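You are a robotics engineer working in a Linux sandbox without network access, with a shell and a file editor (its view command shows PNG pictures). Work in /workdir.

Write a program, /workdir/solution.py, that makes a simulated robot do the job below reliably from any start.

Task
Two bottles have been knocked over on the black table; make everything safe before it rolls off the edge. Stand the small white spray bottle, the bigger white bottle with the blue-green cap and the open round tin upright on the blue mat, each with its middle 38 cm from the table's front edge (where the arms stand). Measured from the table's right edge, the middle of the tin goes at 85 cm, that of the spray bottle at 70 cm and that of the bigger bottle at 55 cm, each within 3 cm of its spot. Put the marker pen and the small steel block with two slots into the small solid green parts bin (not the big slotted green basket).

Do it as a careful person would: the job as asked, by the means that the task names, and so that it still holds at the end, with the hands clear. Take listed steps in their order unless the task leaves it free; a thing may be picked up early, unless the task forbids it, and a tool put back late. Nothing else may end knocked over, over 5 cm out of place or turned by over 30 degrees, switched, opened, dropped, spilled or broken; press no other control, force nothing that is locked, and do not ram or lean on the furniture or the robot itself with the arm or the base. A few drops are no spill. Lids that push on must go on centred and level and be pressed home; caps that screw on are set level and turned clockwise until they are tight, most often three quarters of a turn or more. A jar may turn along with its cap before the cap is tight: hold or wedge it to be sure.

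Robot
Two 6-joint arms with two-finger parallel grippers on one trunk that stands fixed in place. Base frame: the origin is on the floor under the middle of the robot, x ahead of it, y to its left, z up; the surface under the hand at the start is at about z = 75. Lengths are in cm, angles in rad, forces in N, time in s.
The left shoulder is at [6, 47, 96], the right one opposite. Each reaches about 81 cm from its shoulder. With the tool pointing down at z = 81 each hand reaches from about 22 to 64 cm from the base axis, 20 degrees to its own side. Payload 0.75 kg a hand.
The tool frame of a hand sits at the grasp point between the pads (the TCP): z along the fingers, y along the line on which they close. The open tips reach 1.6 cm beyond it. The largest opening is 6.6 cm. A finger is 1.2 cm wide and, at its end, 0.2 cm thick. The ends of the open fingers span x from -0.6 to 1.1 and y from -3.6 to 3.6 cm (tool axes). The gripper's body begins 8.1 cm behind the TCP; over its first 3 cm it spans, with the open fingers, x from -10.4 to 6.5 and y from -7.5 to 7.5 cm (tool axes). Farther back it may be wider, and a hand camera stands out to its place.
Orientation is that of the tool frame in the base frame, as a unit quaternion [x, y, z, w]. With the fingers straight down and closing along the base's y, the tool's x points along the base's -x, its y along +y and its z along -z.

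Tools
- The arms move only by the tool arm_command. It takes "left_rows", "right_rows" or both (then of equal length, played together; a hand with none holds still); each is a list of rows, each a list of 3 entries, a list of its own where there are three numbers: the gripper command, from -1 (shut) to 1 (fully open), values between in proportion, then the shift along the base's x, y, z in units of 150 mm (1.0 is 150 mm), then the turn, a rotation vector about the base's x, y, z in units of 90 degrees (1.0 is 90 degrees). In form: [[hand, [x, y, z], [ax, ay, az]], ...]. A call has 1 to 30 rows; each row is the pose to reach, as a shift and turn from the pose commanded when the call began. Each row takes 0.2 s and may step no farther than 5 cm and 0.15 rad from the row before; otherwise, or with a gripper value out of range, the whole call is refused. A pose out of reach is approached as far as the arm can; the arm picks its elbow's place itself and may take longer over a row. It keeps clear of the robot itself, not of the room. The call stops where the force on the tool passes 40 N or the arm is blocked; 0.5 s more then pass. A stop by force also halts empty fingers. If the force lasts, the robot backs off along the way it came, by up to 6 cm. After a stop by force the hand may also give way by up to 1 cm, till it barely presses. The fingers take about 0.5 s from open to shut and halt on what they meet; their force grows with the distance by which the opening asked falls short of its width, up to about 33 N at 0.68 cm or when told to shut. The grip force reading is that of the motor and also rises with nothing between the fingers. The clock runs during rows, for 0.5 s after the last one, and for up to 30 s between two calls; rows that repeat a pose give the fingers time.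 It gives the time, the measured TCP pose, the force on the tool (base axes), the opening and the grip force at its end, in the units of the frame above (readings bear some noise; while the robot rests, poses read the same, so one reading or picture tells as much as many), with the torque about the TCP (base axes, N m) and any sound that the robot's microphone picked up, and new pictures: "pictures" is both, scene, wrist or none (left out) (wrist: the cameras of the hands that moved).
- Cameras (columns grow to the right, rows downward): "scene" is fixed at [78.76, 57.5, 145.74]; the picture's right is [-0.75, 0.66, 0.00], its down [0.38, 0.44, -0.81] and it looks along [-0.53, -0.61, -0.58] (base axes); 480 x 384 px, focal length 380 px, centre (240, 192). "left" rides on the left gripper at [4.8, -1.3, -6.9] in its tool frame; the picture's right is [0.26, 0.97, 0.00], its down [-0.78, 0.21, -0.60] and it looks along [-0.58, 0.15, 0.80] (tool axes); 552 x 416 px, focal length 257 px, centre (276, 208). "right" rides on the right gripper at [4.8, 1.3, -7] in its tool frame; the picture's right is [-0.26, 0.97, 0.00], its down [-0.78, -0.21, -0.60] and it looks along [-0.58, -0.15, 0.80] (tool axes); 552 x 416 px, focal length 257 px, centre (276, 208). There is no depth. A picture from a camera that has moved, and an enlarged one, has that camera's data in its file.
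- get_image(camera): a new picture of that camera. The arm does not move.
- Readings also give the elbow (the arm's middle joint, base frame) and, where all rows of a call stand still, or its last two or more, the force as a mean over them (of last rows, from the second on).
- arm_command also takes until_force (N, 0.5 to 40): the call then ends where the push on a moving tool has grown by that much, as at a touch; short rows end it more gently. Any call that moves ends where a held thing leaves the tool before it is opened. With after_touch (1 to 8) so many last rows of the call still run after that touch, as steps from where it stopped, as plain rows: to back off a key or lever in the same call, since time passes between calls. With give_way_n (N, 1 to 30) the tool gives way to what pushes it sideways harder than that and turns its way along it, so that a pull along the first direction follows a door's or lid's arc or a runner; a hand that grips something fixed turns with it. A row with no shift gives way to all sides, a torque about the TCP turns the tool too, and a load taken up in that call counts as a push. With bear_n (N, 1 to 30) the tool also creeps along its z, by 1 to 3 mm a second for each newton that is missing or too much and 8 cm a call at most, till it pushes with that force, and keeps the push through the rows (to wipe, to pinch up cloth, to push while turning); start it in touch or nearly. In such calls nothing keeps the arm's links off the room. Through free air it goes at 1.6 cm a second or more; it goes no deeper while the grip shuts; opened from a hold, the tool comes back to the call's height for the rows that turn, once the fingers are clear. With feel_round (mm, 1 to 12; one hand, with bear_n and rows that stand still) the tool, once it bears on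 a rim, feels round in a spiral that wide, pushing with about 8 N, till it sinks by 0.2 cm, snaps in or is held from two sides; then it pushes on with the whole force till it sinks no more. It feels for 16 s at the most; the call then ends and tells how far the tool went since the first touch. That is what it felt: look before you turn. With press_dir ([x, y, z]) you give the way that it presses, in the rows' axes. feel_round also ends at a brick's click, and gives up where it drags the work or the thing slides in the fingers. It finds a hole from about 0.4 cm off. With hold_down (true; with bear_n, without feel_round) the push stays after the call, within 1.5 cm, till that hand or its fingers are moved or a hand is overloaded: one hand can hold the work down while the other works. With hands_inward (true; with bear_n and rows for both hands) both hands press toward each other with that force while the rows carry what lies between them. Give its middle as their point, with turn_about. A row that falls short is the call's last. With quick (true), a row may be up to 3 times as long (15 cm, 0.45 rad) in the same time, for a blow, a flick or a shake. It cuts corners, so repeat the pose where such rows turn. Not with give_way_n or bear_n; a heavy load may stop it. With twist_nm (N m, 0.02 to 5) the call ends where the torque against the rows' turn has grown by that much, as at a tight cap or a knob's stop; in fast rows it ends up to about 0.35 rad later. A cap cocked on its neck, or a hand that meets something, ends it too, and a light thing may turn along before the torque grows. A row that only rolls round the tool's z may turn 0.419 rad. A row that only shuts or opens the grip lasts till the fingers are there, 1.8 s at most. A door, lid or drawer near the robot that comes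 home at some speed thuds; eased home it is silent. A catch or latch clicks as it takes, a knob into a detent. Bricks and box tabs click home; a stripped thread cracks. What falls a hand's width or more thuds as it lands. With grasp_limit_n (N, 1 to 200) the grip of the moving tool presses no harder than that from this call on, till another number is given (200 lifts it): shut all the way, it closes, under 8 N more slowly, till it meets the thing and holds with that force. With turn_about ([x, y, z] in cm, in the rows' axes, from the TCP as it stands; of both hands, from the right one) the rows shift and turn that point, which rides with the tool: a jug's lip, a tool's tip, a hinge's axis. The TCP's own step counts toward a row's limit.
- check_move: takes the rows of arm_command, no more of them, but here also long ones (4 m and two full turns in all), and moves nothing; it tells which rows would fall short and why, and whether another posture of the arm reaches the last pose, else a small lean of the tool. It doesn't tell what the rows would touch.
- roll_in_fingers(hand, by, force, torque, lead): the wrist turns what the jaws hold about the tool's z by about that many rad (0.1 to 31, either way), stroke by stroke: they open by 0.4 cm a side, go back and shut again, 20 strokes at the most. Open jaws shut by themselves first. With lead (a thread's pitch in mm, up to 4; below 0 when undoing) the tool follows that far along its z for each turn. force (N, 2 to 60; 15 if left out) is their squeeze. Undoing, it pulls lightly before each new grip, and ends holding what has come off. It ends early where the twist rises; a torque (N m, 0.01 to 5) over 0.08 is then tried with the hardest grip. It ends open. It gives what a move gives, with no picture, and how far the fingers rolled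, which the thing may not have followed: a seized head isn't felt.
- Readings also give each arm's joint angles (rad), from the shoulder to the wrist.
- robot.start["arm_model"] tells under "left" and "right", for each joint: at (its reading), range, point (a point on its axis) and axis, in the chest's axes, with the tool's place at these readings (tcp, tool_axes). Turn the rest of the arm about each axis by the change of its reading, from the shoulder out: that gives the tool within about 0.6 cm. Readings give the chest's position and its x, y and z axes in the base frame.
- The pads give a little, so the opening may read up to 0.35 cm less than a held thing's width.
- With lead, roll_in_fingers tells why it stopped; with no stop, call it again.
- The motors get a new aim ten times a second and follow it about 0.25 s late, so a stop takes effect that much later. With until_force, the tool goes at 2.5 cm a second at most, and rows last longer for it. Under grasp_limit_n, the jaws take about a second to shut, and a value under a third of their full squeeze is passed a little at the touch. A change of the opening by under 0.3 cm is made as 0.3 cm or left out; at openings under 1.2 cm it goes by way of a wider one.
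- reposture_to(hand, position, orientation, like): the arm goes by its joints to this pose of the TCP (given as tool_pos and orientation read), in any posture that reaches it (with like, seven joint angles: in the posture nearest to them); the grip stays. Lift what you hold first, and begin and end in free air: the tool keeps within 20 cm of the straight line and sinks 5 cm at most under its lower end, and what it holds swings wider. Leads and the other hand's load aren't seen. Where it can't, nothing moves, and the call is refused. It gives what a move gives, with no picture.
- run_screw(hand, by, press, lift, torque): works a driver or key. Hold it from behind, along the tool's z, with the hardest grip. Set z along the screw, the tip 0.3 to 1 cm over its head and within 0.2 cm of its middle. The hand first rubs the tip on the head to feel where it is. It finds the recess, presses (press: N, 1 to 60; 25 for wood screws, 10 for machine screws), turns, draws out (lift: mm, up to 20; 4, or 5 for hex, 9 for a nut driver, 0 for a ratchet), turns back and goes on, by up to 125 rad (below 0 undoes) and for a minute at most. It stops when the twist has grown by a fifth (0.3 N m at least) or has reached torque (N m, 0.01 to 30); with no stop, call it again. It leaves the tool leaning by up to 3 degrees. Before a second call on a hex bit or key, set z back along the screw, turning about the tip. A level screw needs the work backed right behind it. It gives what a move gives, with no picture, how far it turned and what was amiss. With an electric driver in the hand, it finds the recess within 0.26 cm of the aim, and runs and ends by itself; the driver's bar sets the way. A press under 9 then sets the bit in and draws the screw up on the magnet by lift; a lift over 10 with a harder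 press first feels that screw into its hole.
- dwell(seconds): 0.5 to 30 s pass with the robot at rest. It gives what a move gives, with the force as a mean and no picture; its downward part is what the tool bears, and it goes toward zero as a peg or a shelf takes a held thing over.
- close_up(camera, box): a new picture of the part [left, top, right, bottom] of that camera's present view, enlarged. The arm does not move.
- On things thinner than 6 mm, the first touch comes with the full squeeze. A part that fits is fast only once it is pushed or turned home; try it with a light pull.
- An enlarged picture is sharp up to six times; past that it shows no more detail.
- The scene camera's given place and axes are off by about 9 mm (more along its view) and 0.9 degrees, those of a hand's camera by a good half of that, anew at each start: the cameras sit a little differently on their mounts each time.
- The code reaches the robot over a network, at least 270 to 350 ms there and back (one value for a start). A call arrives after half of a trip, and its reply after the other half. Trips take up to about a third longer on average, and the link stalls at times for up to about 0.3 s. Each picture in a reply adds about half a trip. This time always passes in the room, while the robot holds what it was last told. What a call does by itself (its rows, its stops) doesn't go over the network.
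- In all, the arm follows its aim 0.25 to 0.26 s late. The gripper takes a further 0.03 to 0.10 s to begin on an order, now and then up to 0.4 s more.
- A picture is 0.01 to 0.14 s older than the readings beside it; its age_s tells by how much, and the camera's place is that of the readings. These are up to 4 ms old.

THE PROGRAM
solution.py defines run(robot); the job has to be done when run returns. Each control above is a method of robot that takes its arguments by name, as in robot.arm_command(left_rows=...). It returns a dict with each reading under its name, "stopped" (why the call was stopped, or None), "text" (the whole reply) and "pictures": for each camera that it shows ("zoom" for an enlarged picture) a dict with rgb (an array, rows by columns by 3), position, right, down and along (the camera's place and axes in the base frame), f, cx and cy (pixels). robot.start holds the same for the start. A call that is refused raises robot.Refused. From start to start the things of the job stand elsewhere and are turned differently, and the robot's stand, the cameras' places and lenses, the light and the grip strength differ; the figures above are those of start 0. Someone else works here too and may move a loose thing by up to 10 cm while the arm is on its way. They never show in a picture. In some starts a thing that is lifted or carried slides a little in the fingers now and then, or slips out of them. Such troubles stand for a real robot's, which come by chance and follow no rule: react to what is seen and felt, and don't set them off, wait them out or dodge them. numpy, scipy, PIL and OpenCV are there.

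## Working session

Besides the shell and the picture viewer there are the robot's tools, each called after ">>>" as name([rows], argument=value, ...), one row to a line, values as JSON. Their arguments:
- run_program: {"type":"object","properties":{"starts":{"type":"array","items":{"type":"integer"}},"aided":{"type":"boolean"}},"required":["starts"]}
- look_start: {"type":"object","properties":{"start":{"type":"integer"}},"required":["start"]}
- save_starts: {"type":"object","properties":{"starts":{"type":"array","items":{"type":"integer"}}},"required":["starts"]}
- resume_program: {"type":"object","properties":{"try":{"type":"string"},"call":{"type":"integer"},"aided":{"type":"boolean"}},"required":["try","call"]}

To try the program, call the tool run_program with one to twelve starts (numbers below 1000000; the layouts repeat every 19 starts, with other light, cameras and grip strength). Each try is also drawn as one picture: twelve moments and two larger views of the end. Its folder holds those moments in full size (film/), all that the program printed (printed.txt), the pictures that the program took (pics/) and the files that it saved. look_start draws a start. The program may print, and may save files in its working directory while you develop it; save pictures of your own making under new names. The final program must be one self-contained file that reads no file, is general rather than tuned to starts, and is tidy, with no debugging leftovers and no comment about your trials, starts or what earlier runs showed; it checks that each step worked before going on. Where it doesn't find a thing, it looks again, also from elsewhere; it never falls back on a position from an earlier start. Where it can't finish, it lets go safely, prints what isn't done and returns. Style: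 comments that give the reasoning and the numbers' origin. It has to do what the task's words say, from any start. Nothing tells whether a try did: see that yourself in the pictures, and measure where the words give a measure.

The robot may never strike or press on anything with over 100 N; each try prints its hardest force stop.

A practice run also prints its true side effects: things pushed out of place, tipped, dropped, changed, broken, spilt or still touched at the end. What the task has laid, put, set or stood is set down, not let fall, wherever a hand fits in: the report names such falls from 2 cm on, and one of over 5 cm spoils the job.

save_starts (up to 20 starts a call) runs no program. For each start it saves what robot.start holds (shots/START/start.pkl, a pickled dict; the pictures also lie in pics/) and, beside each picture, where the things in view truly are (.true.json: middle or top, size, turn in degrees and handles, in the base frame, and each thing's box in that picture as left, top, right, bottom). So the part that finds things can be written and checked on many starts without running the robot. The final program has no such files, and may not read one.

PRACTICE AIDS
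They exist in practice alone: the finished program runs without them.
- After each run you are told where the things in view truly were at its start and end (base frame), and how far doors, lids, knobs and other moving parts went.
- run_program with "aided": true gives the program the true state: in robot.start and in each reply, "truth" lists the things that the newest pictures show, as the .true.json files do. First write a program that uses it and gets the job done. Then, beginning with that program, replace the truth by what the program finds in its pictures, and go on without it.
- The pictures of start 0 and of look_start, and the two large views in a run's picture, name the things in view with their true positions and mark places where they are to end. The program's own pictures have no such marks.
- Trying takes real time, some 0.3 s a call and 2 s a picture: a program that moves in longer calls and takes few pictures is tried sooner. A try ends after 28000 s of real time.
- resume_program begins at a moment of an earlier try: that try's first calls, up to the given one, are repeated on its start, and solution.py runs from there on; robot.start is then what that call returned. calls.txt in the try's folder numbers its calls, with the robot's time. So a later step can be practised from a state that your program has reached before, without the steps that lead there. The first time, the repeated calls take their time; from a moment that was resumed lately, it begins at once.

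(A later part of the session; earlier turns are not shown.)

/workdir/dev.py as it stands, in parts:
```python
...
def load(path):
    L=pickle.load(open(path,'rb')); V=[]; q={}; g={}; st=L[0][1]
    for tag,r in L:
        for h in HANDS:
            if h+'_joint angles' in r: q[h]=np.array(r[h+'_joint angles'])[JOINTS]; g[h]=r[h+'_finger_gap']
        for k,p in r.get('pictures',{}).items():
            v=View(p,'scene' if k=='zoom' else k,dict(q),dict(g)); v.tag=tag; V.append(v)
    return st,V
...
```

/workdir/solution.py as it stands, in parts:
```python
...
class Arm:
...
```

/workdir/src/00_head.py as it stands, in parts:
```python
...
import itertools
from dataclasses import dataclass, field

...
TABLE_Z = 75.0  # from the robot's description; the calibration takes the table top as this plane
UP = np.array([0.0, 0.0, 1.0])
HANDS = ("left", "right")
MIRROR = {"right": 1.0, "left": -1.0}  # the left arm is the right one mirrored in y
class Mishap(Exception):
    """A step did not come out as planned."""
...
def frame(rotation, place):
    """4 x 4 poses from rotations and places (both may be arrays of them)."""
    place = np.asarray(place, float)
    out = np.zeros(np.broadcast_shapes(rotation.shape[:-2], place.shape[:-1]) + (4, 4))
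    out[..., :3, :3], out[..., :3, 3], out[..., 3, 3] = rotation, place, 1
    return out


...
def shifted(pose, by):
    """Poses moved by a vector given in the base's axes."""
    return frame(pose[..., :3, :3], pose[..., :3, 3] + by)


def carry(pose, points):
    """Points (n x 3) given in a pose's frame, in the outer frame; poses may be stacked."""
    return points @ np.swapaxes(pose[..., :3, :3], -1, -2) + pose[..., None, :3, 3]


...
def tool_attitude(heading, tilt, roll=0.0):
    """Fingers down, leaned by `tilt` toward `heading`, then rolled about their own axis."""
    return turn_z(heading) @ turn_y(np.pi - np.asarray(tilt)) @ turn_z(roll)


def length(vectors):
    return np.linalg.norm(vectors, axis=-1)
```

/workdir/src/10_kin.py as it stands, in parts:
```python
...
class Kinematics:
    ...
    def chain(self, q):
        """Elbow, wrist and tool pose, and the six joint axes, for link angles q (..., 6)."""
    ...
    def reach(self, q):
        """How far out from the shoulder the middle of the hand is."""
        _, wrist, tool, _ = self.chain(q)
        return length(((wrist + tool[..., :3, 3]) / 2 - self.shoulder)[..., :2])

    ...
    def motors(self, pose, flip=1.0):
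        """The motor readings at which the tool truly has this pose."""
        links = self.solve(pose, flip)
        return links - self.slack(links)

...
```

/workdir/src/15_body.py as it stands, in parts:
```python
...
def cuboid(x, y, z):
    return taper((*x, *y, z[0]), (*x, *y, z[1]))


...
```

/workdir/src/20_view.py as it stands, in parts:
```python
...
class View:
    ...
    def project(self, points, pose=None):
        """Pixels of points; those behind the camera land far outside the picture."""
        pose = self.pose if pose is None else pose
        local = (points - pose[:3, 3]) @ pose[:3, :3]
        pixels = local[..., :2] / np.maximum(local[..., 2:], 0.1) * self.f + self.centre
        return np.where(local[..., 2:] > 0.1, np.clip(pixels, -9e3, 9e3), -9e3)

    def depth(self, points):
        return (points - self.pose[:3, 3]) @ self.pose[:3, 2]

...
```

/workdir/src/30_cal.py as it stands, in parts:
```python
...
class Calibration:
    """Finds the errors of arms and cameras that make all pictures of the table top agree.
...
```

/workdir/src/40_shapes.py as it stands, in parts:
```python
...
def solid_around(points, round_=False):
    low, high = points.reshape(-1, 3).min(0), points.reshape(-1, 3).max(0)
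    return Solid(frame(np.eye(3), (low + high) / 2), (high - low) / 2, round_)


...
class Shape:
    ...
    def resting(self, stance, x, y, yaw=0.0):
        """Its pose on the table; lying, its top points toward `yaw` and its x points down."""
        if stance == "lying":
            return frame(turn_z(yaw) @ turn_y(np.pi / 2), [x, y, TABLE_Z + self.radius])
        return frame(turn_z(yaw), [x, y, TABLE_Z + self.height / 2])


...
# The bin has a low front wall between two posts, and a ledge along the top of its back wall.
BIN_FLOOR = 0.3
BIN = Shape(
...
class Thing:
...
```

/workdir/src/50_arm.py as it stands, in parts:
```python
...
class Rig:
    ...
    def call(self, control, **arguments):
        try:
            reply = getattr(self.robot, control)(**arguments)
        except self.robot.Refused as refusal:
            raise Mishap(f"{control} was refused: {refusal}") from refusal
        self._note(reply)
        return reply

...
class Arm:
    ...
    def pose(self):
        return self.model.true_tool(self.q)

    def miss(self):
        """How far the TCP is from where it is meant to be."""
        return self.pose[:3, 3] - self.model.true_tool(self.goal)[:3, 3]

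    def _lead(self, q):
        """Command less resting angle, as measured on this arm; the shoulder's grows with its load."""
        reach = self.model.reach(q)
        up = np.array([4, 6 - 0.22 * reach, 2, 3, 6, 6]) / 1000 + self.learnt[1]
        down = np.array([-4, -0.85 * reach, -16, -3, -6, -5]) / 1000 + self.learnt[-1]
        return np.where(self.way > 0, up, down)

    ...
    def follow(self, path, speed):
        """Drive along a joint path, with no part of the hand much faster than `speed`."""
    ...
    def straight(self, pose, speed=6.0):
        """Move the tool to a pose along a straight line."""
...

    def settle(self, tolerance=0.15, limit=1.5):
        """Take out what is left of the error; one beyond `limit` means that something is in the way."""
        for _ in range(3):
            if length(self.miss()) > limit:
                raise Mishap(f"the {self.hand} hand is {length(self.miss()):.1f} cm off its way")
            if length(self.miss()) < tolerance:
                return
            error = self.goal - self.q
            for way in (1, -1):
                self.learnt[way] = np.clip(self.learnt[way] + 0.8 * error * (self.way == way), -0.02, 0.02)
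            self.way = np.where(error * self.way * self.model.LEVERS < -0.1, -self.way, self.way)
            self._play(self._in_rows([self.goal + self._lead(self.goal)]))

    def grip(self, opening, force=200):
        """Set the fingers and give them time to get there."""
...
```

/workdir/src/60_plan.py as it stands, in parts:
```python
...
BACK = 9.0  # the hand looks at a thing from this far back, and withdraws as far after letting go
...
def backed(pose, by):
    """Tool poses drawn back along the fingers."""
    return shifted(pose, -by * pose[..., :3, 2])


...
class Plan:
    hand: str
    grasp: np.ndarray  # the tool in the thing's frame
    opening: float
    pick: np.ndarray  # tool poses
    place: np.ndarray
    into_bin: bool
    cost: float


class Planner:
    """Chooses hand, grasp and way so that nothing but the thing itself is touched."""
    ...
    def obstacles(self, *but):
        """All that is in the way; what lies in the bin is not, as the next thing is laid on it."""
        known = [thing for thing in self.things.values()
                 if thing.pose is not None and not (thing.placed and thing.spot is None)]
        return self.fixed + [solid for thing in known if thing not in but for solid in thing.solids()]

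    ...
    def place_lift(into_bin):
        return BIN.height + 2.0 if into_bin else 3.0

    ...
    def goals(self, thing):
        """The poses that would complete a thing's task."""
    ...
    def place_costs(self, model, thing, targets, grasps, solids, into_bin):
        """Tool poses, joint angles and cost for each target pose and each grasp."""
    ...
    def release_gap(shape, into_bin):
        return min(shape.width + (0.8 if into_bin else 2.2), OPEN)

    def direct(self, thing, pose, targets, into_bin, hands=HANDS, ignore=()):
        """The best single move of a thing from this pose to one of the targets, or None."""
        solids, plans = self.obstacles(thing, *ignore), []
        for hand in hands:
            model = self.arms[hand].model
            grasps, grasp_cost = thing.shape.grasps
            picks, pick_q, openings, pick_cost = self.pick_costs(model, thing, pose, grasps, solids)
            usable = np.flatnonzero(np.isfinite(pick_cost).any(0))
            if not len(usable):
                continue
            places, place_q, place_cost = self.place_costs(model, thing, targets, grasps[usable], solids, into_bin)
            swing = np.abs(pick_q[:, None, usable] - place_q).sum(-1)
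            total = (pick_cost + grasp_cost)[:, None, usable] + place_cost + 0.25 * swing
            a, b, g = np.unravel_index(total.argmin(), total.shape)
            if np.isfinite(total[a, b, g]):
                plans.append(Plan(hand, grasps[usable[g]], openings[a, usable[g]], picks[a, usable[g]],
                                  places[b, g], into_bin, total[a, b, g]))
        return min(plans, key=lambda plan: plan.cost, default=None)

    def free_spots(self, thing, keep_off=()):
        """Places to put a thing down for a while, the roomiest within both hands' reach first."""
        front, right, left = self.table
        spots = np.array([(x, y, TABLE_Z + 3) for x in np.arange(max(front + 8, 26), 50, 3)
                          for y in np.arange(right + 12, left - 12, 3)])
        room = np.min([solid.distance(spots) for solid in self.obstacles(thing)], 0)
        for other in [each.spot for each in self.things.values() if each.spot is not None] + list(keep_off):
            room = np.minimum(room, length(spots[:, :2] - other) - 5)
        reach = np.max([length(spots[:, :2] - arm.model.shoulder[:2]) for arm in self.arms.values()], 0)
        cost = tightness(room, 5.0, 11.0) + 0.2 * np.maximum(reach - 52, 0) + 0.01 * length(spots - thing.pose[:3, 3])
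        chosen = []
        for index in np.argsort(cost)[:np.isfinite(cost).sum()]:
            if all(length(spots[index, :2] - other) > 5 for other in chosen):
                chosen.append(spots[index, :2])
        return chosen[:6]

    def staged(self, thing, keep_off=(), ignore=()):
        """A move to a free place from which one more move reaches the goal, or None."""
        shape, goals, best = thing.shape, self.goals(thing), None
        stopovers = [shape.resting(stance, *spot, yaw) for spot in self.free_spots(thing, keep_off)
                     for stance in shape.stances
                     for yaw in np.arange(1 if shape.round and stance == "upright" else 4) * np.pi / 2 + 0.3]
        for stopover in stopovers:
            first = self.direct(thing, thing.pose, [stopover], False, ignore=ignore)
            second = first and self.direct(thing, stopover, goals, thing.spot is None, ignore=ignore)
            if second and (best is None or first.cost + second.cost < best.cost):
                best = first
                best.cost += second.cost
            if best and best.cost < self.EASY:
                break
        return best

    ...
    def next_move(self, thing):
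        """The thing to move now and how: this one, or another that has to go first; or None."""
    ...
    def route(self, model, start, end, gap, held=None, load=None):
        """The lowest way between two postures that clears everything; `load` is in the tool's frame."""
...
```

```bash
cd /workdir && python - <<'E'
p='/workdir/src/60_plan.py'; s=open(p).read()
s=s.replace('''    def free_spots(self''','''    def onward(self, arm, thing, grasp, wish):
        """Where to set down a held thing: as wished (None for its goal), else at any free place."""
        choices = [([wish], False)] if wish is not None else []
        if wish is None and (thing.spot is not None or self.things[BIN].pose is not None):
            choices = [(self.goals(thing), thing.spot is None)]
        for targets, into_bin in itertools.chain(choices, (([pose], False) for pose in self.stopovers(thing))):
            places, q, cost = self.place_costs(arm.model, thing, targets, grasp[None], self.obstacles(thing), into_bin)
            best = (cost + 0.5 * np.abs(q - arm.q).sum(-1)).argmin()
            if np.isfinite(cost[best, 0]):
                return places[best, 0], into_bin
        raise Mishap(f"there is no place to set the {thing.shape.name} down")

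    def free_spots(self''')
s=s.replace('''        shape, goals, best = thing.shape, self.goals(thing), None
        stopovers = [shape.resting(stance, *spot, yaw) for spot in self.free_spots(thing, keep_off)
                     for stance in shape.stances
                     for yaw in np.arange(1 if shape.round and stance == "upright" else 4) * np.pi / 2 + 0.3]
        for stopover in stopovers:
''','''        goals, best = self.goals(thing), None
        for stopover in self.stopovers(thing, keep_off):
''')
s=s.replace('''    def staged(self''','''    def stopovers(self, thing, keep_off=()):
        """Poses for a thing on those places."""
        shape = thing.shape
        for spot, stance in itertools.product(self.free_spots(thing, keep_off), shape.stances):
            for quarter in range(1 if shape.round and stance == "upright" else 4):
                yield shape.resting(stance, *spot, quarter * np.pi / 2)

    def staged(self''')
s=s.replace('''                best = first
                best.cost += second.cost
''','''                best = replace(first, cost=first.cost + second.cost, stopover=stopover)
''')
s=s.replace('''    into_bin: bool
    cost: float
''','''    cost: float
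    stopover: np.ndarray = None  # the thing's next pose, unless it goes straight to its goal
''')
s=s.replace("places[b, g], into_bin, total[a, b, g]","places[b, g], total[a, b, g]")
open(p,'w').write(s)
p='/workdir/src/00_head.py'; s=open(p).read()
s=s.replace("dataclass, field","dataclass, field, replace")
open(p,'w').write(s)
p='/workdir/t3.py'; s=open(p).read()
s=s.replace("o,p=r;","o,p=r; p.into_bin=p.stopover is None and o.spot is None;")
open(p,'w').write(s)
E
cat > src/80_job.py <<'E'
# ------------------------------------------------------------------------------------ the job
FROM_FRONT = 38.0
FROM_RIGHT = {SPRAY: 70.0, REFILL: 55.0, TIN: 85.0}
ORDER = (SPRAY, REFILL, TIN, PEN, BLOCK)
# Poses of the right hand for looking over the table: x, y, z, heading, tilt and roll in degrees.
# They work every joint, which the calibration needs. The first is also where an idle arm waits.
SURVEY = [(26, -62, 108, 0, -12, 0), (22, -24, 110, 10, -6, 0), (24, -6, 110, 20, 0, 0),
          (42, -8, 108, 45, 20, 135), (50, -8, 102, 75, 45, 110), (44, -46, 108, 0, 10, 160),
          (50, -25, 102, -10, 45, -110), (40, -30, 112, 25, 10, -70)]


class Job:
    def __init__(self, robot):
        self.rig = Rig(robot)
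        self.calibration = Calibration(robot.start)
        self.arms = {hand: Arm(self.rig, hand, self.calibration.arms[hand]) for hand in HANDS}
        self.things = {shape: Thing(shape) for shape in ORDER + (BIN,)}
        self.planner = Planner(self.arms, self.things)
        self.eyes = Eyes(self.rig, self.calibration, self.things)
        self.active = None  # the arm that is out over the table
        self.held = None

    def run(self):
        self.survey()
        for _ in range(20):
            waiting = [self.things[shape] for shape in ORDER if not self.things[shape].placed]
            if not waiting:
                break
            try:
                step = self.planner.next_move(waiting[0])
                if not step:
                    break
                self.move(*step)
            except Mishap as mishap:
                print(mishap)
                self.recover()
        self.park()

    # ---- getting about
    def survey_posture(self, arm, index):
        x, y, z, *angles = SURVEY[index]
        mirror = MIRROR[arm.hand]
        return arm.model.motors(frame(tool_attitude(*np.radians(angles) * [mirror, 1, mirror]), [x, mirror * y, z]))

    def travel(self, arm, posture, load=None):
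        if self.active not in (None, arm):
            self.park()
        self.active = arm
        path = self.planner.route(arm.model, arm.q, posture, max(arm.gap, arm.opening), self.held, load)
        arm.follow(path, 12.0 if self.held else 18.0)

    def park(self):
        if self.active:
            self.travel(self.active, self.survey_posture(self.active, 0))
            self.active = None

    def survey(self):
        views = self.rig.views(self.rig.robot.start)
        self.active = self.arms["left"]
        for hand in ("right", "left"):
            for index in range(len(SURVEY)):
                self.travel(self.arms[hand], self.survey_posture(self.arms[hand], index))
                views += self.eyes.wrist(hand)
        self.park()
        for y in (-36, 0, 36):
            views += self.eyes.scene(np.array([40, y, TABLE_Z + 3]), 62)
        self.calibration.fit(views)
        self.planner.table = front, right, _ = self.eyes.table_edges(views)
        for shape, distance in FROM_RIGHT.items():
            self.things[shape].spot = np.array([front + FROM_FRONT, right + distance])
        self.eyes.find(list(self.things.values()), views)
        self.planner.fixed += self.eyes.clutter(views)

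    # ---- one move
    def move(self, thing, plan):
        arm = self.arms[plan.hand]
        if self.fetch(arm, thing, plan):
            self.deliver(arm, thing, plan)

    def fetch(self, arm, thing, plan):
        """Grip and lift a thing; False if it is no longer where the plan has it."""
        planned = thing.pose
        self.travel(arm, arm.model.motors(backed(plan.pick, BACK)))
        arm.grip(plan.opening)
        arm.settle()
        self.eyes.update(self.eyes.wrist(arm.hand, "pre"))
        if thing.pose is None or length(thing.pose[:3, 3] - planned[:3, 3]) > 0.8:
            return False
        pick = thing.pose @ np.linalg.inv(planned) @ plan.pick
        for back in (3.5, 0.0):
            arm.straight(backed(pick, back))
            arm.settle()
            self.eyes.wrist(arm.hand, "near" if back else "at")
        arm.grip(0.0)
        if abs(arm.gap - thing.shape.width) > 0.6:
            raise Mishap(f"the fingers closed to {arm.gap:.1f} cm on the {thing.shape.name}")
        self.held, thing.placed = thing, False
        arm.straight(shifted(pick, Planner.PICK_LIFT * UP))
        self.eyes.wrist(arm.hand, "lifted")
        return True

    def deliver(self, arm, thing, plan):
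        """Carry the held thing over its place, check how it hangs, set it down and look at it."""
        shape, grasp, place = thing.shape, plan.grasp, plan.place
        into_bin = plan.stopover is None and thing.spot is None
        above = shifted(place, Planner.place_lift(into_bin) * UP)
        self.travel(arm, arm.model.motors(above), carry(np.linalg.inv(grasp), shape.points))
        arm.settle()
        self.eyes.wrist(arm.hand, "above")
        self.eyes.scene(above[:3, 3], 40, "above")
        self.lower(arm, place, 2.5 if into_bin and shape is BLOCK else 0.7)
        thing.pose = arm.pose @ np.linalg.inv(grasp)
        arm.grip(Planner.release_gap(shape, into_bin))
        self.held = None
        arm.straight(backed(arm.pose, BACK))
        self.eyes.update(self.eyes.wrist(arm.hand, "post"))
        thing.placed = plan.stopover is None

    def lower(self, arm, place, doubt):
        """Go down in steps, from `doubt` above the place, till the hand lags: the thing then rests."""
        arm.straight(shifted(place, doubt * UP))
        free = arm.miss()[2]
        # The arm is the softer the farther it reaches; one step gives a few newtons at any reach.
        step = 0.009 * arm.model.reach(arm.q)
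        for height in np.arange(doubt - step, -2.0, -step):
            arm.straight(shifted(place, height * UP))
            if arm.miss()[2] - free > 0.9 * step:
                arm.straight(shifted(place, (height + 0.7 * step) * UP))
                return
        raise Mishap("the thing met no support")

    def recover(self):
        arm = self.active
        arm.grip(min(arm.gap + 1.5, OPEN))
        self.held = None
        arm.straight(backed(arm.pose, BACK))
        self.eyes.update(self.eyes.wrist(arm.hand, "recover") + self.eyes.scene(np.array([40, 0, 78.]), 90, "recover"))


def run(robot):
    Job(robot).run()
E
cat > src/70_eyes.py <<'E'
class Eyes:
    def __init__(self, rig, calibration, things):
        self.rig, self.calibration, self.things = rig, calibration, things
        self.overview = rig.views(rig.robot.start)
        self.overview = next(view for view in self.overview if view.camera == "scene")

    def _placed(self, reply):
        views = self.rig.views(reply)
        for view in views:
            self.calibration.place(view)
        return views

    def wrist(self, hand, tag="survey"):
        TAG[0] = tag
        return self._placed(self.rig.call("get_image", camera=hand))

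    def scene(self, middle, width, tag="zoom"):
        """An enlarged picture of `width` cm around a point, from the fixed camera."""
        TAG[0] = tag
        view = self.overview
        size = np.array(view.rgb.shape[1::-1])
        half = size / 2 * np.clip(width * view.f / view.depth(middle) / size[0], 0.2, 1)
        centre = np.clip(view.project(middle), half, size - half)
        box = [int(edge) for edge in (*(centre - half), *(centre + half))]
        return self._placed(self.rig.call("close_up", camera="scene", box=box))
E
cat > dev_hooks.py <<'E'

# ======================================================================= development hooks
import pickle as _pickle, time as _time, traceback as _tb
TAG=['survey']; _LOG=[]; _OUT=open('dbg.txt','w'); _TRUTH={}; _JOB=[None]; _CLOCK=[0]
np.set_printoptions(precision=2,suppress=True,linewidth=220)
def dbg(*a): print(f'{_CLOCK[0]:6.1f}',*a,file=_OUT,flush=True)
def _keep(r):
    t=r.get('truth')
    if t:
        for e in (t['things'] if isinstance(t,dict) and 'things' in t else t):
            if isinstance(e,dict) and ('size' in e or e['name'] not in _TRUTH or 'size' not in _TRUTH[e['name']]): _TRUTH[e['name']]=e
_call=Rig.call
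def _c(self,control,**k):
    r=_call(self,control,**k); _CLOCK[0]=r.get('clock',_CLOCK[0]); _keep(r); j=_JOB[0]
    if r.get('stopped'): dbg('STOPPED',r['stopped'])
    if 'thud' in r.get('text','') or 'sound' in r: dbg('SOUND',r.get('sound'),[l for l in r['text'].splitlines() if 'thud' in l])
    e={a:b for a,b in r.items() if a!='text'}
    if r.get('pictures'):
        e['belief']={sh.name:(t.pose,t.placed) for sh,t in j.things.items()}; e['held']=j.held and j.held.shape.name; e['grasp']=getattr(j,'grasp',None); e['current']=getattr(j,'current',None)
    _LOG.append((TAG[0] if r.get('pictures') else control,e)); return r
Rig.call=_c
_play=Arm._play
def _p(self,aims,**k):
    try: _play(self,aims,**k)
    finally:
        r=_LOG[-1][1]; r['aim']=self.aim; r['way']=self.way.copy(); r['hand']=self.hand
        dbg('   ',self.hand[0],len(aims),'miss',self.miss(),'gap',self.gap,'F',r.get(self.hand+'_force'),'lead',None if self.aim is None else np.round((self.aim-self.q)*1e3).astype(int),''.join('+' if w>0 else '-' for w in self.way))
Arm._play=_p
_move=Job.move
def _m(self,thing,plan):
    self.grasp=plan.grasp; self.current=thing.shape.name
    dbg('MOVE',thing.shape.name,thing.pose[:3,3],thing.stance(),plan.hand,'cost %.1f t%.0f open %.1f'%(plan.cost,np.degrees(np.arccos(-plan.grasp[2,2])),plan.opening),'stop',None if plan.stopover is None else plan.stopover[:3,3]); _move(self,thing,plan)
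Job.move=_m
_lower=Job.lower
def _l(self,arm,place,*a):
    dbg('LOWER'); r=_lower(self,arm,place,*a); dbg('TOUCH at',(arm.pose-place)[:3,3]); return r
Job.lower=_l
_print=print
def print(*a,**k):
    _print(*a,**k)
    if 'file' not in k: dbg('PRINT',*a)
NAMES={SPRAY:'white spray bottle',REFILL:'refill bottle',TIN:'cream tin',PEN:'marker pen',BLOCK:'gauge block',BIN:'green spare bin'}
def true_pose(shape,t):
    e=t.get(NAMES[shape])
    if e is None: return None
    c=np.array(e['centre']); yaw=np.radians(e['yaw'])
    if shape is PEN: return shape.resting('lying',*c[:2],yaw)
    if shape in(SPRAY,REFILL) and e['tilt']>45:
        top=np.array(t['spray button' if shape is SPRAY else 'refill cap']['centre']); d=top-c; d[2]=0; d/=length(d)
        m=c+d*(1.5 if shape is SPRAY else .2); return shape.resting('lying',*m[:2],np.arctan2(d[1],d[0]))
    return shape.resting('upright',*c[:2],yaw)
if AIDED:
    def _mat(): return np.array(_TRUTH['blue mat']['top'][:2])
    Eyes.table_edges=lambda s,v:(_mat()[0]-41,_mat()[1]-66,_mat()[1]+66)
    Eyes.clutter=lambda s,v:[solid_around(cuboid(_mat()[0]+np.array([-15,-8]),_mat()[1]+np.array([-43,-35]),(75,81))),solid_around(cuboid(_mat()[0]+np.array([-5,30]),_mat()[1]+np.array([29,55]),(75,86)))]
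    def _u(s,*a):
        for sh,t in s.things.items():
            p=true_pose(sh,_TRUTH)
            if sh.round and p[2,2]>.7: p=sh.resting('upright',*p[:2,3])
            if t.pose is not None and length(p[:3,3]-t.pose[:3,3])>.5: dbg('MOVED',sh.name,t.pose[:3,3],p[:3,3],_TRUTH[NAMES[sh]]['tilt'])
            t.pose=p
    Eyes.find=Eyes.update=_u
def run(robot):
    _LOG.append(('start',robot.start)); _keep(robot.start); _JOB[0]=j=Job(robot); t=_time.process_time()
    try: j.run()
    except Exception: dbg(_tb.format_exc()); raise
    finally:
        dbg('END cpu',_time.process_time()-t); _pickle.dump(_LOG,open('log.pkl','wb')); _pickle.dump(j.calibration.values,open('values.pkl','wb'))
E
cat > build.py <<'E'
import sys,glob
s=''.join(open(f).read() for f in sorted(glob.glob('/workdir/src/*.py')))
mode=sys.argv[1]
if mode!='final': s+=f'\nAIDED={mode=="aided"}\n'+open('/workdir/dev_hooks.py').read()
open('/workdir/solution.py','w').write(s); compile(s,'solution.py','exec')
E
python build.py aided; python -c "
import pickle
L=pickle.load(open('/workdir/runs/004_start0/log.pkl','rb')); t=L[0][1].get('truth'); print(type(t), str(t)[:300])"; ls runs
```

```text
<class 'list'> [{'name': 'white spray bottle', 'centre': [45.6, -1.7, 77.1], 'size': [4.4, 4.4, 10.8], 'yaw': -103.0, 'tilt': 90, 'foot_top_z': [74.4, 79.9]}, {'name': 'blue mat', 'top': [59.0, 0.0, 75.0], 'size': [44.0, 14.0], 'yaw': -90.0}, {'name': 'refill bottle', 'centre': [39.0, -18.2, 82.9], 'size': [5.8, 5
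002_start13
004_start0
005_start0
006_start2
006_start6
007_start10
007_start13
007_start14
007_start18
007_start3
007_start5
008_start4
```

>>> run_program(starts=[3], aided=true)

```text
start 3: the program ran to its end; ended at 280 s after 177 calls; force stops 0; side effects: none; picture: runs/009_start3/film.png
truly, at the start (base frame, cm): white spray bottle middle [38.5, 10.7, 77.2], turned -57.0 degrees; blue mat top [54.0, 5.0, 75.0], turned -90.0 degrees; refill bottle middle [34.0, -13.2, 82.9], turned -90.0 degrees; cream tin middle [28.3, 23.5, 78.3], turned 117.0 degrees; gauge block middle [39.8, -19.7, 76.0], turned -91.0 degrees; green spare bin middle [27.0, -40.2, 78.7], turned -151.0 degrees; marker pen middle [33.8, 2.4, 75.9], turned 124.0 degrees; refill cap middle [34.0, -13.2, 90.4], turned -90.0 degrees; spray head middle [39.3, 11.2, 77.1], turned -57.0 degrees; spray button middle [44.7, 14.7, 77.1], slid to -0.0 (shut 0.0, open 0.5); counter key middle [42.9, -34.0, 80.8], slid to -0.0 (shut 0.0, open 0.6); tally counter middle [42.5, -34.0, 77.3], turned -90.0 degrees; reset knob middle [42.7, -36.9, 78.0], turned to -0.0 degrees (shut 0.0, open 360.0)
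truly, at the end (base frame, cm): white spray bottle middle [50.9, 8.6, 80.4], turned -120.0 degrees; blue mat top [54.0, 5.0, 75.0], turned -90.0 degrees; refill bottle middle [50.8, -6.4, 82.9], turned -76.0 degrees; cream tin middle [51.2, 23.8, 78.3], turned 132.0 degrees; gauge block middle [26.0, -41.5, 77.6], turned -151.0 degrees; green spare bin middle [26.9, -40.2, 78.7], turned -151.0 degrees; marker pen middle [27.0, -39.7, 76.3], turned 119.0 degrees; parts scale tare button middle [41.4, -57.3, 76.9], slid to -0.0 (shut 0.0, open 0.2); parts scale middle [50.0, -51.8, 75.9], turned -90.0 degrees; reset knob middle [42.7, -36.9, 78.0], turned to -0.0 degrees (shut 0.0, open 360.0); counter key middle [42.9, -34.0, 80.8], slid to -0.0 (shut 0.0, open 0.6)
truly, parts that move: spray button slides from 0 (shut) to 5 (open) mm: -0 at the start, -0 to -0 on the way, -0 at the end; counter key slides from 0 (shut) to 6 (open) mm: -0 at the start, -0 to -0 on the way, -0 at the end; reset knob turns from 0 (shut) to 360 (open) degrees: -0 at the start, -0 to -0 on the way, -0 at the end; parts scale tare button slides from 0 (shut) to 2 (open) mm: -0 at the start, -0 to -0 on the way, -0 at the end
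```

View /workdir/runs/009_start3/film.png

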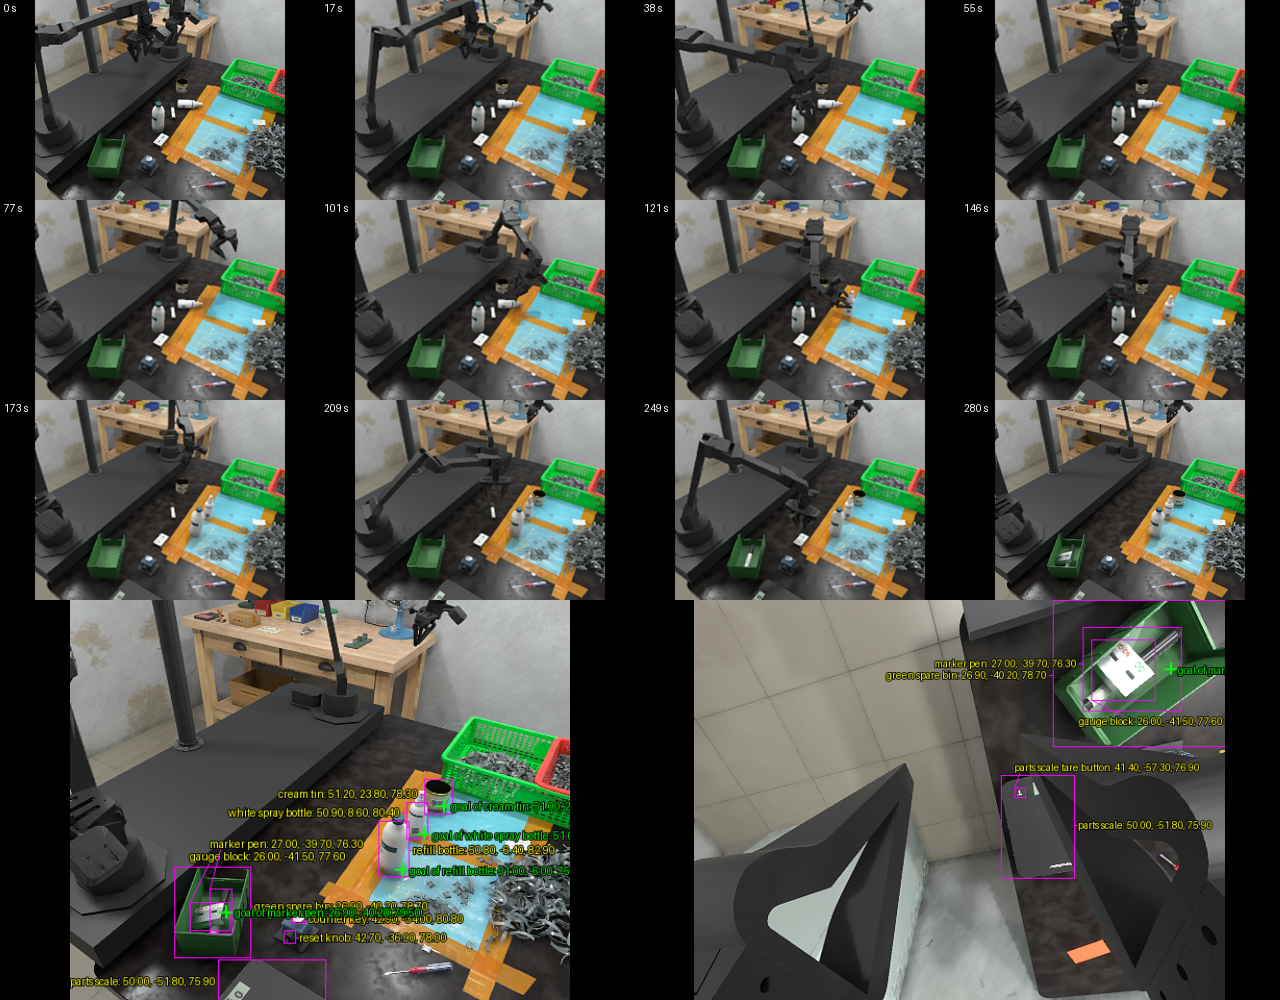

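```bash
cd /workdir; sed -n '22,200p' runs/009_start3/dbg.txt | sed 's/  */ /g' | cut -c1-130 | awk 'NR<=32 || NR>=68'
```

```text
 101.9 l 2 miss [ 0.11 -0.05 0.1 ] gap 6.61 F [-13.4, 10.9, 2.2] lead [ 5 -6 -11 2 -7 6] ++-+-+
 102.9 l 1 miss [-0.04 0.07 -0.25] gap 6.61 F [5.8, -3.5, 4.9] lead [ 6 -8 -2 1 -3 6] ++++-+
 104.2 l 1 miss [ 0.11 -0.12 0.08] gap 6.61 F [3.8, -2.6, -5.8] lead [ 4 -44 -8 2 -2 3] +--+-+
 105.2 l 1 miss [ 0.01 -0.04 -0.11] gap 6.61 F [17.6, -13.8, -4.0] lead [ 4 -44 -4 3 4 0] +-++-+
 107.7 l 5 miss [-0.06 -0.12 0.23] gap 6.61 F [4.1, -3.2, 5.5] lead [ 1 -4 1 5 -7 -4] ++++--
 108.7 l 1 miss [ 0.01 -0.03 -0.05] gap 6.61 F [3.0, -2.9, 4.8] lead [-6 -7 3 8 -6 -3] -+++--
 110.5 l 3 miss [ 0.03 0.07 -0.07] gap 6.61 F [4.2, -2.1, 4.6] lead [ 5 -7 2 1 -9 -3] ++++--
 112.4 l 2 miss [-0.02 0.11 -0.27] gap 4.13 F [-4.7, 5.4, 5.3] lead [ 5 -9 -2 0 -3 5] ++++--
 113.8 l 3 miss [-0.25 0.22 -0.45] gap 4.13 F [-1.3, 1.9, -10.1] lead [ 2 -48 -17 -2 7 7] +---++
 119.8 l 23 miss [ 0.01 0.13 -0.38] gap 4.13 F [-8.8, 15.2, 4.9] lead [ 5 -8 -10 -12 2 2] ++---+
 120.8 l 1 miss [-0.05 -0.12 -0.25] gap 4.13 F [6.0, -6.6, -8.7] lead [ 3 -50 -10 -10 12 4] +---++
 121.9 l 1 miss [-0.01 0.02 0.19] gap 4.13 F [-0.6, 2.1, -6.6] lead [ 2 -48 -10 -7 5 -1] +---++
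 122.9 l 1 miss [-0. -0.02 0.21] gap 4.13 F [-1.1, 3.1, -6.7] lead [ 2 -46 -9 -7 -4 -2] +----+
 122.9 LOWER
 125.0 l 2 miss [-0.09 0.06 -0.14] gap 4.13 F [-8.8, 14.4, 4.4] lead [ 2 -9 -13 -8 -1 4] ++---+
 126.0 l 1 miss [-0.1 0.04 -0.18] gap 4.13 F [-10.0, 14.8, 6.9] lead [ 2 -9 -13 -8 1 5] ++---+
 127.1 l 1 miss [ 0.07 -0.19 0.33] gap 4.13 F [-7.9, 14.4, 8.8] lead [ 2 -5 -8 -1 0 12] ++---+
 128.2 l 1 miss [-0.02 -0.06 -0.01] gap 4.13 F [8.2, -9.2, -8.0] lead [ 2 -50 6 0 -2 7] +-++--
 128.2 TOUCH at [-0.02 -0.07 0.05]
 129.6 l 2 miss [-0.05 -0.01 -0.08] gap 6.61 F [9.4, -15.2, -11.0] lead [ 2 -50 5 -3 -2 0] +-++--
 132.0 l 8 miss [ 0.05 0.03 -0.12] gap 6.61 F [7.2, -15.4, -9.4] lead [ 5 -46 4 -4 10 7] +-++++
 132.0 MOVE bigger bottle [ 34. -13.2 83.1] upright left cost 0.3 t40 open 6.6 stop None
 138.8 l 24 miss [-0.16 0.13 -0.12] gap 6.61 F [0.6, -2.5, -6.3] lead [ -5 -48 -10 13 -11 -13] ---+--
 140.0 l 2 miss [0.01 0.08 0.11] gap 6.61 F [0.2, -3.9, -5.9] lead [ -3 -46 -8 11 -8 -13] ---+--
 142.3 l 5 miss [-0.11 0.3 -0.13] gap 6.61 F [-7.3, 17.5, 2.9] lead [ 3 -2 -23 -1 0 5] ++---+
 143.3 l 1 miss [-0.03 -0.15 -0.01] gap 6.61 F [-9.2, 18.2, 1.6] lead [ 0 -7 -15 9 -1 -4] ++-+-+
 144.4 l 1 miss [-0.06 -0.03 -0. ] gap 6.61 F [9.2, -19.7, -5.9] lead [ -3 -53 5 -2 -8 2] --++-+
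 146.3 l 3 miss [0.08 0.16 0.01] gap 6.61 F [-9.4, 20.6, 2.1] lead [ 3 -3 -20 -2 4 5] ++--++
 147.4 l 1 miss [ 0.13 0.02 -0.01] gap 6.61 F [-9.9, 21.8, 2.5] lead [ 5 -7 -13 -1 -2 7] ++--++
 149.8 l 2 miss [-0.02 -0.12 -0.01] gap 5.39 F [-8.9, 18.7, 2.4] lead [ 1 -10 -6 10 -7 -7] ++--++
 151.2 l 3 miss [-0.16 0.06 -0.51] gap 5.39 F [-1.0, 1.9, -10.8] lead [ 1 -61 -15 2 -5 3] +---++
 154.8 l 11 miss [ 0.12 0.09 -0.34] gap 5.39 F [-11.5, 11.6, 2.1] lead [ -1 -16 -6 -6 -8 6] -+--++
 209.2 r 25 miss [0. 0.32 0.07] gap 6.61 F [-12.5, -26.5, -0.7] lead [ 1 -12 -3 4 -5 -5] ++-+--
 210.7 r 2 miss [ 0.01 0.41 -0. ] gap 3.88 F [-13.1, -25.3, -1.1] lead [ 1 -17 4 2 -7 -2] ++-+--
 211.7 r 1 miss [ 0.12 0.18 -0.15] gap 3.88 F [8.1, 17.2, -4.5] lead [ -4 -59 17 3 -9 0] --++--
 212.7 r 1 miss [-0.04 -0.09 -0.21] gap 3.88 F [16.4, 30.8, -1.3] lead [ -4 -56 6 4 -4 3] --++--
 213.8 r 1 miss [-0.02 -0.28 -0.09] gap 3.88 F [-3.7, -5.0, -8.7] lead [ -2 -56 -4 4 -2 4] ---++-
 216.1 r 5 miss [ 0.09 -0.17 0.33] gap 3.88 F [3.4, 6.4, 6.0] lead [ 0 -1 -9 0 3 2] -+++--
 217.4 r 1 miss [-0.18 -0.49 -0.59] gap 3.88 F [-10.2, -21.1, 2.0] lead [ 3 -10 -8 0 -3 2] ++-++-
 218.4 r 1 miss [-0.12 -0.16 -0.14] gap 3.88 F [-2.9, -2.9, -8.0] lead [ 3 -56 -12 -1 -1 0] +--+--
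 219.4 r 1 miss [-0.02 0.01 0.23] gap 3.88 F [-2.2, -2.3, -6.9] lead [ 3 -53 -10 -2 -5 2] +--+--
 221.3 r 3 miss [-0.02 0.17 0.39] gap 3.88 F [3.4, 6.4, 4.4] lead [ 1 -3 -4 0 -2 2] ++++--
 222.4 r 1 miss [ 0. 0.09 -0.01] gap 3.88 F [4.1, 6.6, 3.8] lead [-3 -3 -7 4 5 4] -+++--
 224.3 r 2 miss [-0.05 -0.04 -0.12] gap 1.57 F [-11.8, -21.9, 5.6] lead [-1 -5 -7 -1 0 4] -+++--
 225.7 r 3 miss [ 0.01 -0.01 0.03] gap 1.57 F [-1.8, -3.6, -7.1] lead [ -1 -51 -21 1 8 0] ---++-
 231.2 r 21 miss [0.35 0.17 0.29] gap 1.57 F [12.1, 5.8, -2.3] lead [ -6 -26 8 4 -7 -1] --++--
 232.2 r 1 miss [ 0.02 -0.03 0.08] gap 1.57 F [12.1, 6.5, -3.5] lead [ -3 -20 3 2 -4 3] --++--
 232.2 LOWER
 235.5 r 8 miss [-0.03 -0.07 -0.04] gap 1.57 F [5.4, 1.3, 7.4] lead [-2 3 3 2 -2 -1] -+++--
 236.6 r 1 miss [-0.14 -0.11 -0.11] gap 1.57 F [3.2, 2.1, 7.5] lead [-2 1 1 2 -2 -1] -+++--
 237.6 r 1 miss [-0.15 -0.11 -0.08] gap 1.57 F [1.1, 0.2, 7.9] lead [-2 2 2 2 -4 -1] -+++--
 238.6 r 1 miss [-0.13 -0.08 -0.04] gap 1.57 F [2.8, -0.1, 7.2] lead [-3 4 2 2 -5 -6] -+++--
 239.6 r 1 miss [-0.2 -0.13 -0.01] gap 1.57 F [1.3, -0.1, 15.3] lead [-3 6 0 5 -8 -6] -+++--
 240.7 r 1 miss [-0.08 -0.11 0.19] gap 1.57 F [1.6, -1.2, 23.0] lead [ -3 15 1 7 -11 -9] -+++--
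 241.7 r 1 miss [-0.1 -0.06 0.05] gap 1.57 F [3.4, 1.4, -8.4] lead [ -3 -21 0 0 0 -2] --+++-
 241.7 TOUCH at [-0.1 -0.06 -0.11]
 243.7 r 2 miss [-0.15 -0.04 0.05] gap 2.48 F [-4.7, 0.3, -0.1] lead [ -2 -21 0 -7 -2 8] --+++-
 246.2 r 8 miss [-0.01 -0.11 -0.01] gap 2.48 F [-1.4, -1.3, -11.1] lead [ 0 -22 -15 3 3 -4] ---++-
 246.2 MOVE steel block [ 39.8 -19.7 76. ] upright right cost 0.8 t0 open 6.2 stop None
 249.4 r 9 miss [-0.05 -0.07 -0.05] gap 2.48 F [-12.6, -10.9, -1.8] lead [ 0 0 -15 1 1 3] ++--++
 250.8 r 2 miss [-0.03 -0.1 -0.09] gap 6.16 F [-9.9, -8.7, 1.9] lead [ 0 -1 -15 3 1 -1] ++--++
 253.1 r 5 miss [-0.16 -0.19 -0.22] gap 6.16 F [3.0, 2.8, 5.4] lead [ 0 0 -5 3 2 -1] +++--+
 254.2 r 1 miss [-0.12 -0.06 -0.25] gap 6.16 F [-12.5, -9.9, 2.3] lead [ 0 -3 -17 4 6 -5] ++-+++
 255.2 r 1 miss [-0.04 0.05 0.06] gap 6.16 F [-2.9, -1.5, -9.2] lead [ -1 -44 -14 3 1 -7] +--+++
 257.1 r 3 miss [0.01 0.03 0.12] gap 6.16 F [2.7, 1.4, 4.9] lead [-1 -1 0 6 -6 -4] ++++-+
 259.0 r 2 miss [0.06 0.11 0.08] gap 3.99 F [-5.3, -5.0, 5.6] lead [ 0 -2 0 1 -1 2] ++++-+
 260.4 r 3 miss [-0.01 0.09 0.04] gap 3.99 F [-2.5, -1.6, -11.1] lead [ 0 -44 -15 -1 5 3] +--+++
 264.5 r 14 miss [0.26 0.08 0.26] gap 3.99 F [13.1, 4.6, -4.2] lead [ -6 -29 11 4 -12 1] --+--+
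 265.5 r 1 miss [-0.01 -0.07 0.03] gap 3.99 F [12.2, 4.5, -4.2] lead [ -4 -27 8 5 -12 4] --+--+
 265.5 LOWER
 268.5 r 6 miss [-0.13 -0.21 -0.02] gap 3.99 F [4.6, -0.6, 7.4] lead [ 1 5 2 5 -8 -7] -++--+
 269.6 r 1 miss [-0.17 -0.18 -0.11] gap 3.99 F [2.5, -1.2, 7.3] lead [ -2 2 1 7 -5 -10] -++--+
 270.6 r 1 miss [-0.07 -0.15 0.05] gap 3.99 F [-0.1, 0.4, 13.4] lead [ -2 8 3 7 -7 -10] -++--+
 271.7 r 1 miss [ 0.04 -0.11 0.2 ] gap 3.99 F [0.7, -1.8, 17.3] lead [ -2 14 4 7 -10 -16] -++--+
 272.7 r 1 miss [-0.2 -0.18 0.11] gap 3.99 F [5.4, -0.4, -7.8] lead [ 1 -20 3 0 -3 4] --+-++
 272.7 TOUCH at [-0.2 -0.18 2.15]
 274.2 r 2 miss [-0.34 -0.18 0.08] gap 4.79 F [7.0, 0.8, -5.7] lead [ -4 -20 1 7 -5 -9] --+-++
 276.6 r 8 miss [ 0.04 -0.03 0.12] gap 4.79 F [-0.1, -1.1, -11.7] lead [ -3 -24 -14 2 2 -2] ----++
 276.6 MOVED steel block [ 26.99 -40.73 78.45] [ 26. -41.5 76. ] 21
 279.7 r 9 miss [ 0.12 0.14 -0.11] gap 4.79 F [-10.4, 5.9, -9.6] lead [ -7 4 -21 -4 12 0] -+--+-
 279.7 END cpu 12.987653475
```

```bash
cd /workdir && python - <<'E'
p='/workdir/src/50_arm.py'; s=open(p).read()
s=s.replace("def settle(self, tolerance=0.15, limit=1.5):","def settle(self, tolerance=0.2, limit=1.5):")
s=s.replace("self.learnt[way] + 0.8 * error * (self.way == way), -0.02, 0.02)","self.learnt[way] + 0.7 * error * (self.way == way), -0.02, 0.02)")
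s=s.replace("self.way = np.where(error * self.way * self.model.LEVERS < -0.1, -self.way, self.way)","self.way = np.where(error * self.way * self.model.LEVERS < -0.2, -self.way, self.way)")
s=s.replace("""        up = np.array([4, 6 - 0.22 * reach, 2, 3, 6, 6]) / 1000 + self.learnt[1]
        down = np.array([-4, -0.85 * reach, -16, -3, -6, -5]) / 1000 + self.learnt[-1]""","""        up = np.array([3, 6 - 0.22 * reach, 1, 3, 5, 5]) / 1000 + self.learnt[1]
        down = np.array([-3, -0.85 * reach, -15, -3, -5, -4]) / 1000 + self.learnt[-1]""")
open(p,'w').write(s)
p='/workdir/src/40_shapes.py'; s=open(p).read()
s=s.replace("BIN_FLOOR = 0.3","BIN_FLOOR = 0.4")
open(p,'w').write(s)
E
python build.py aided
```

```text
(no output)
```

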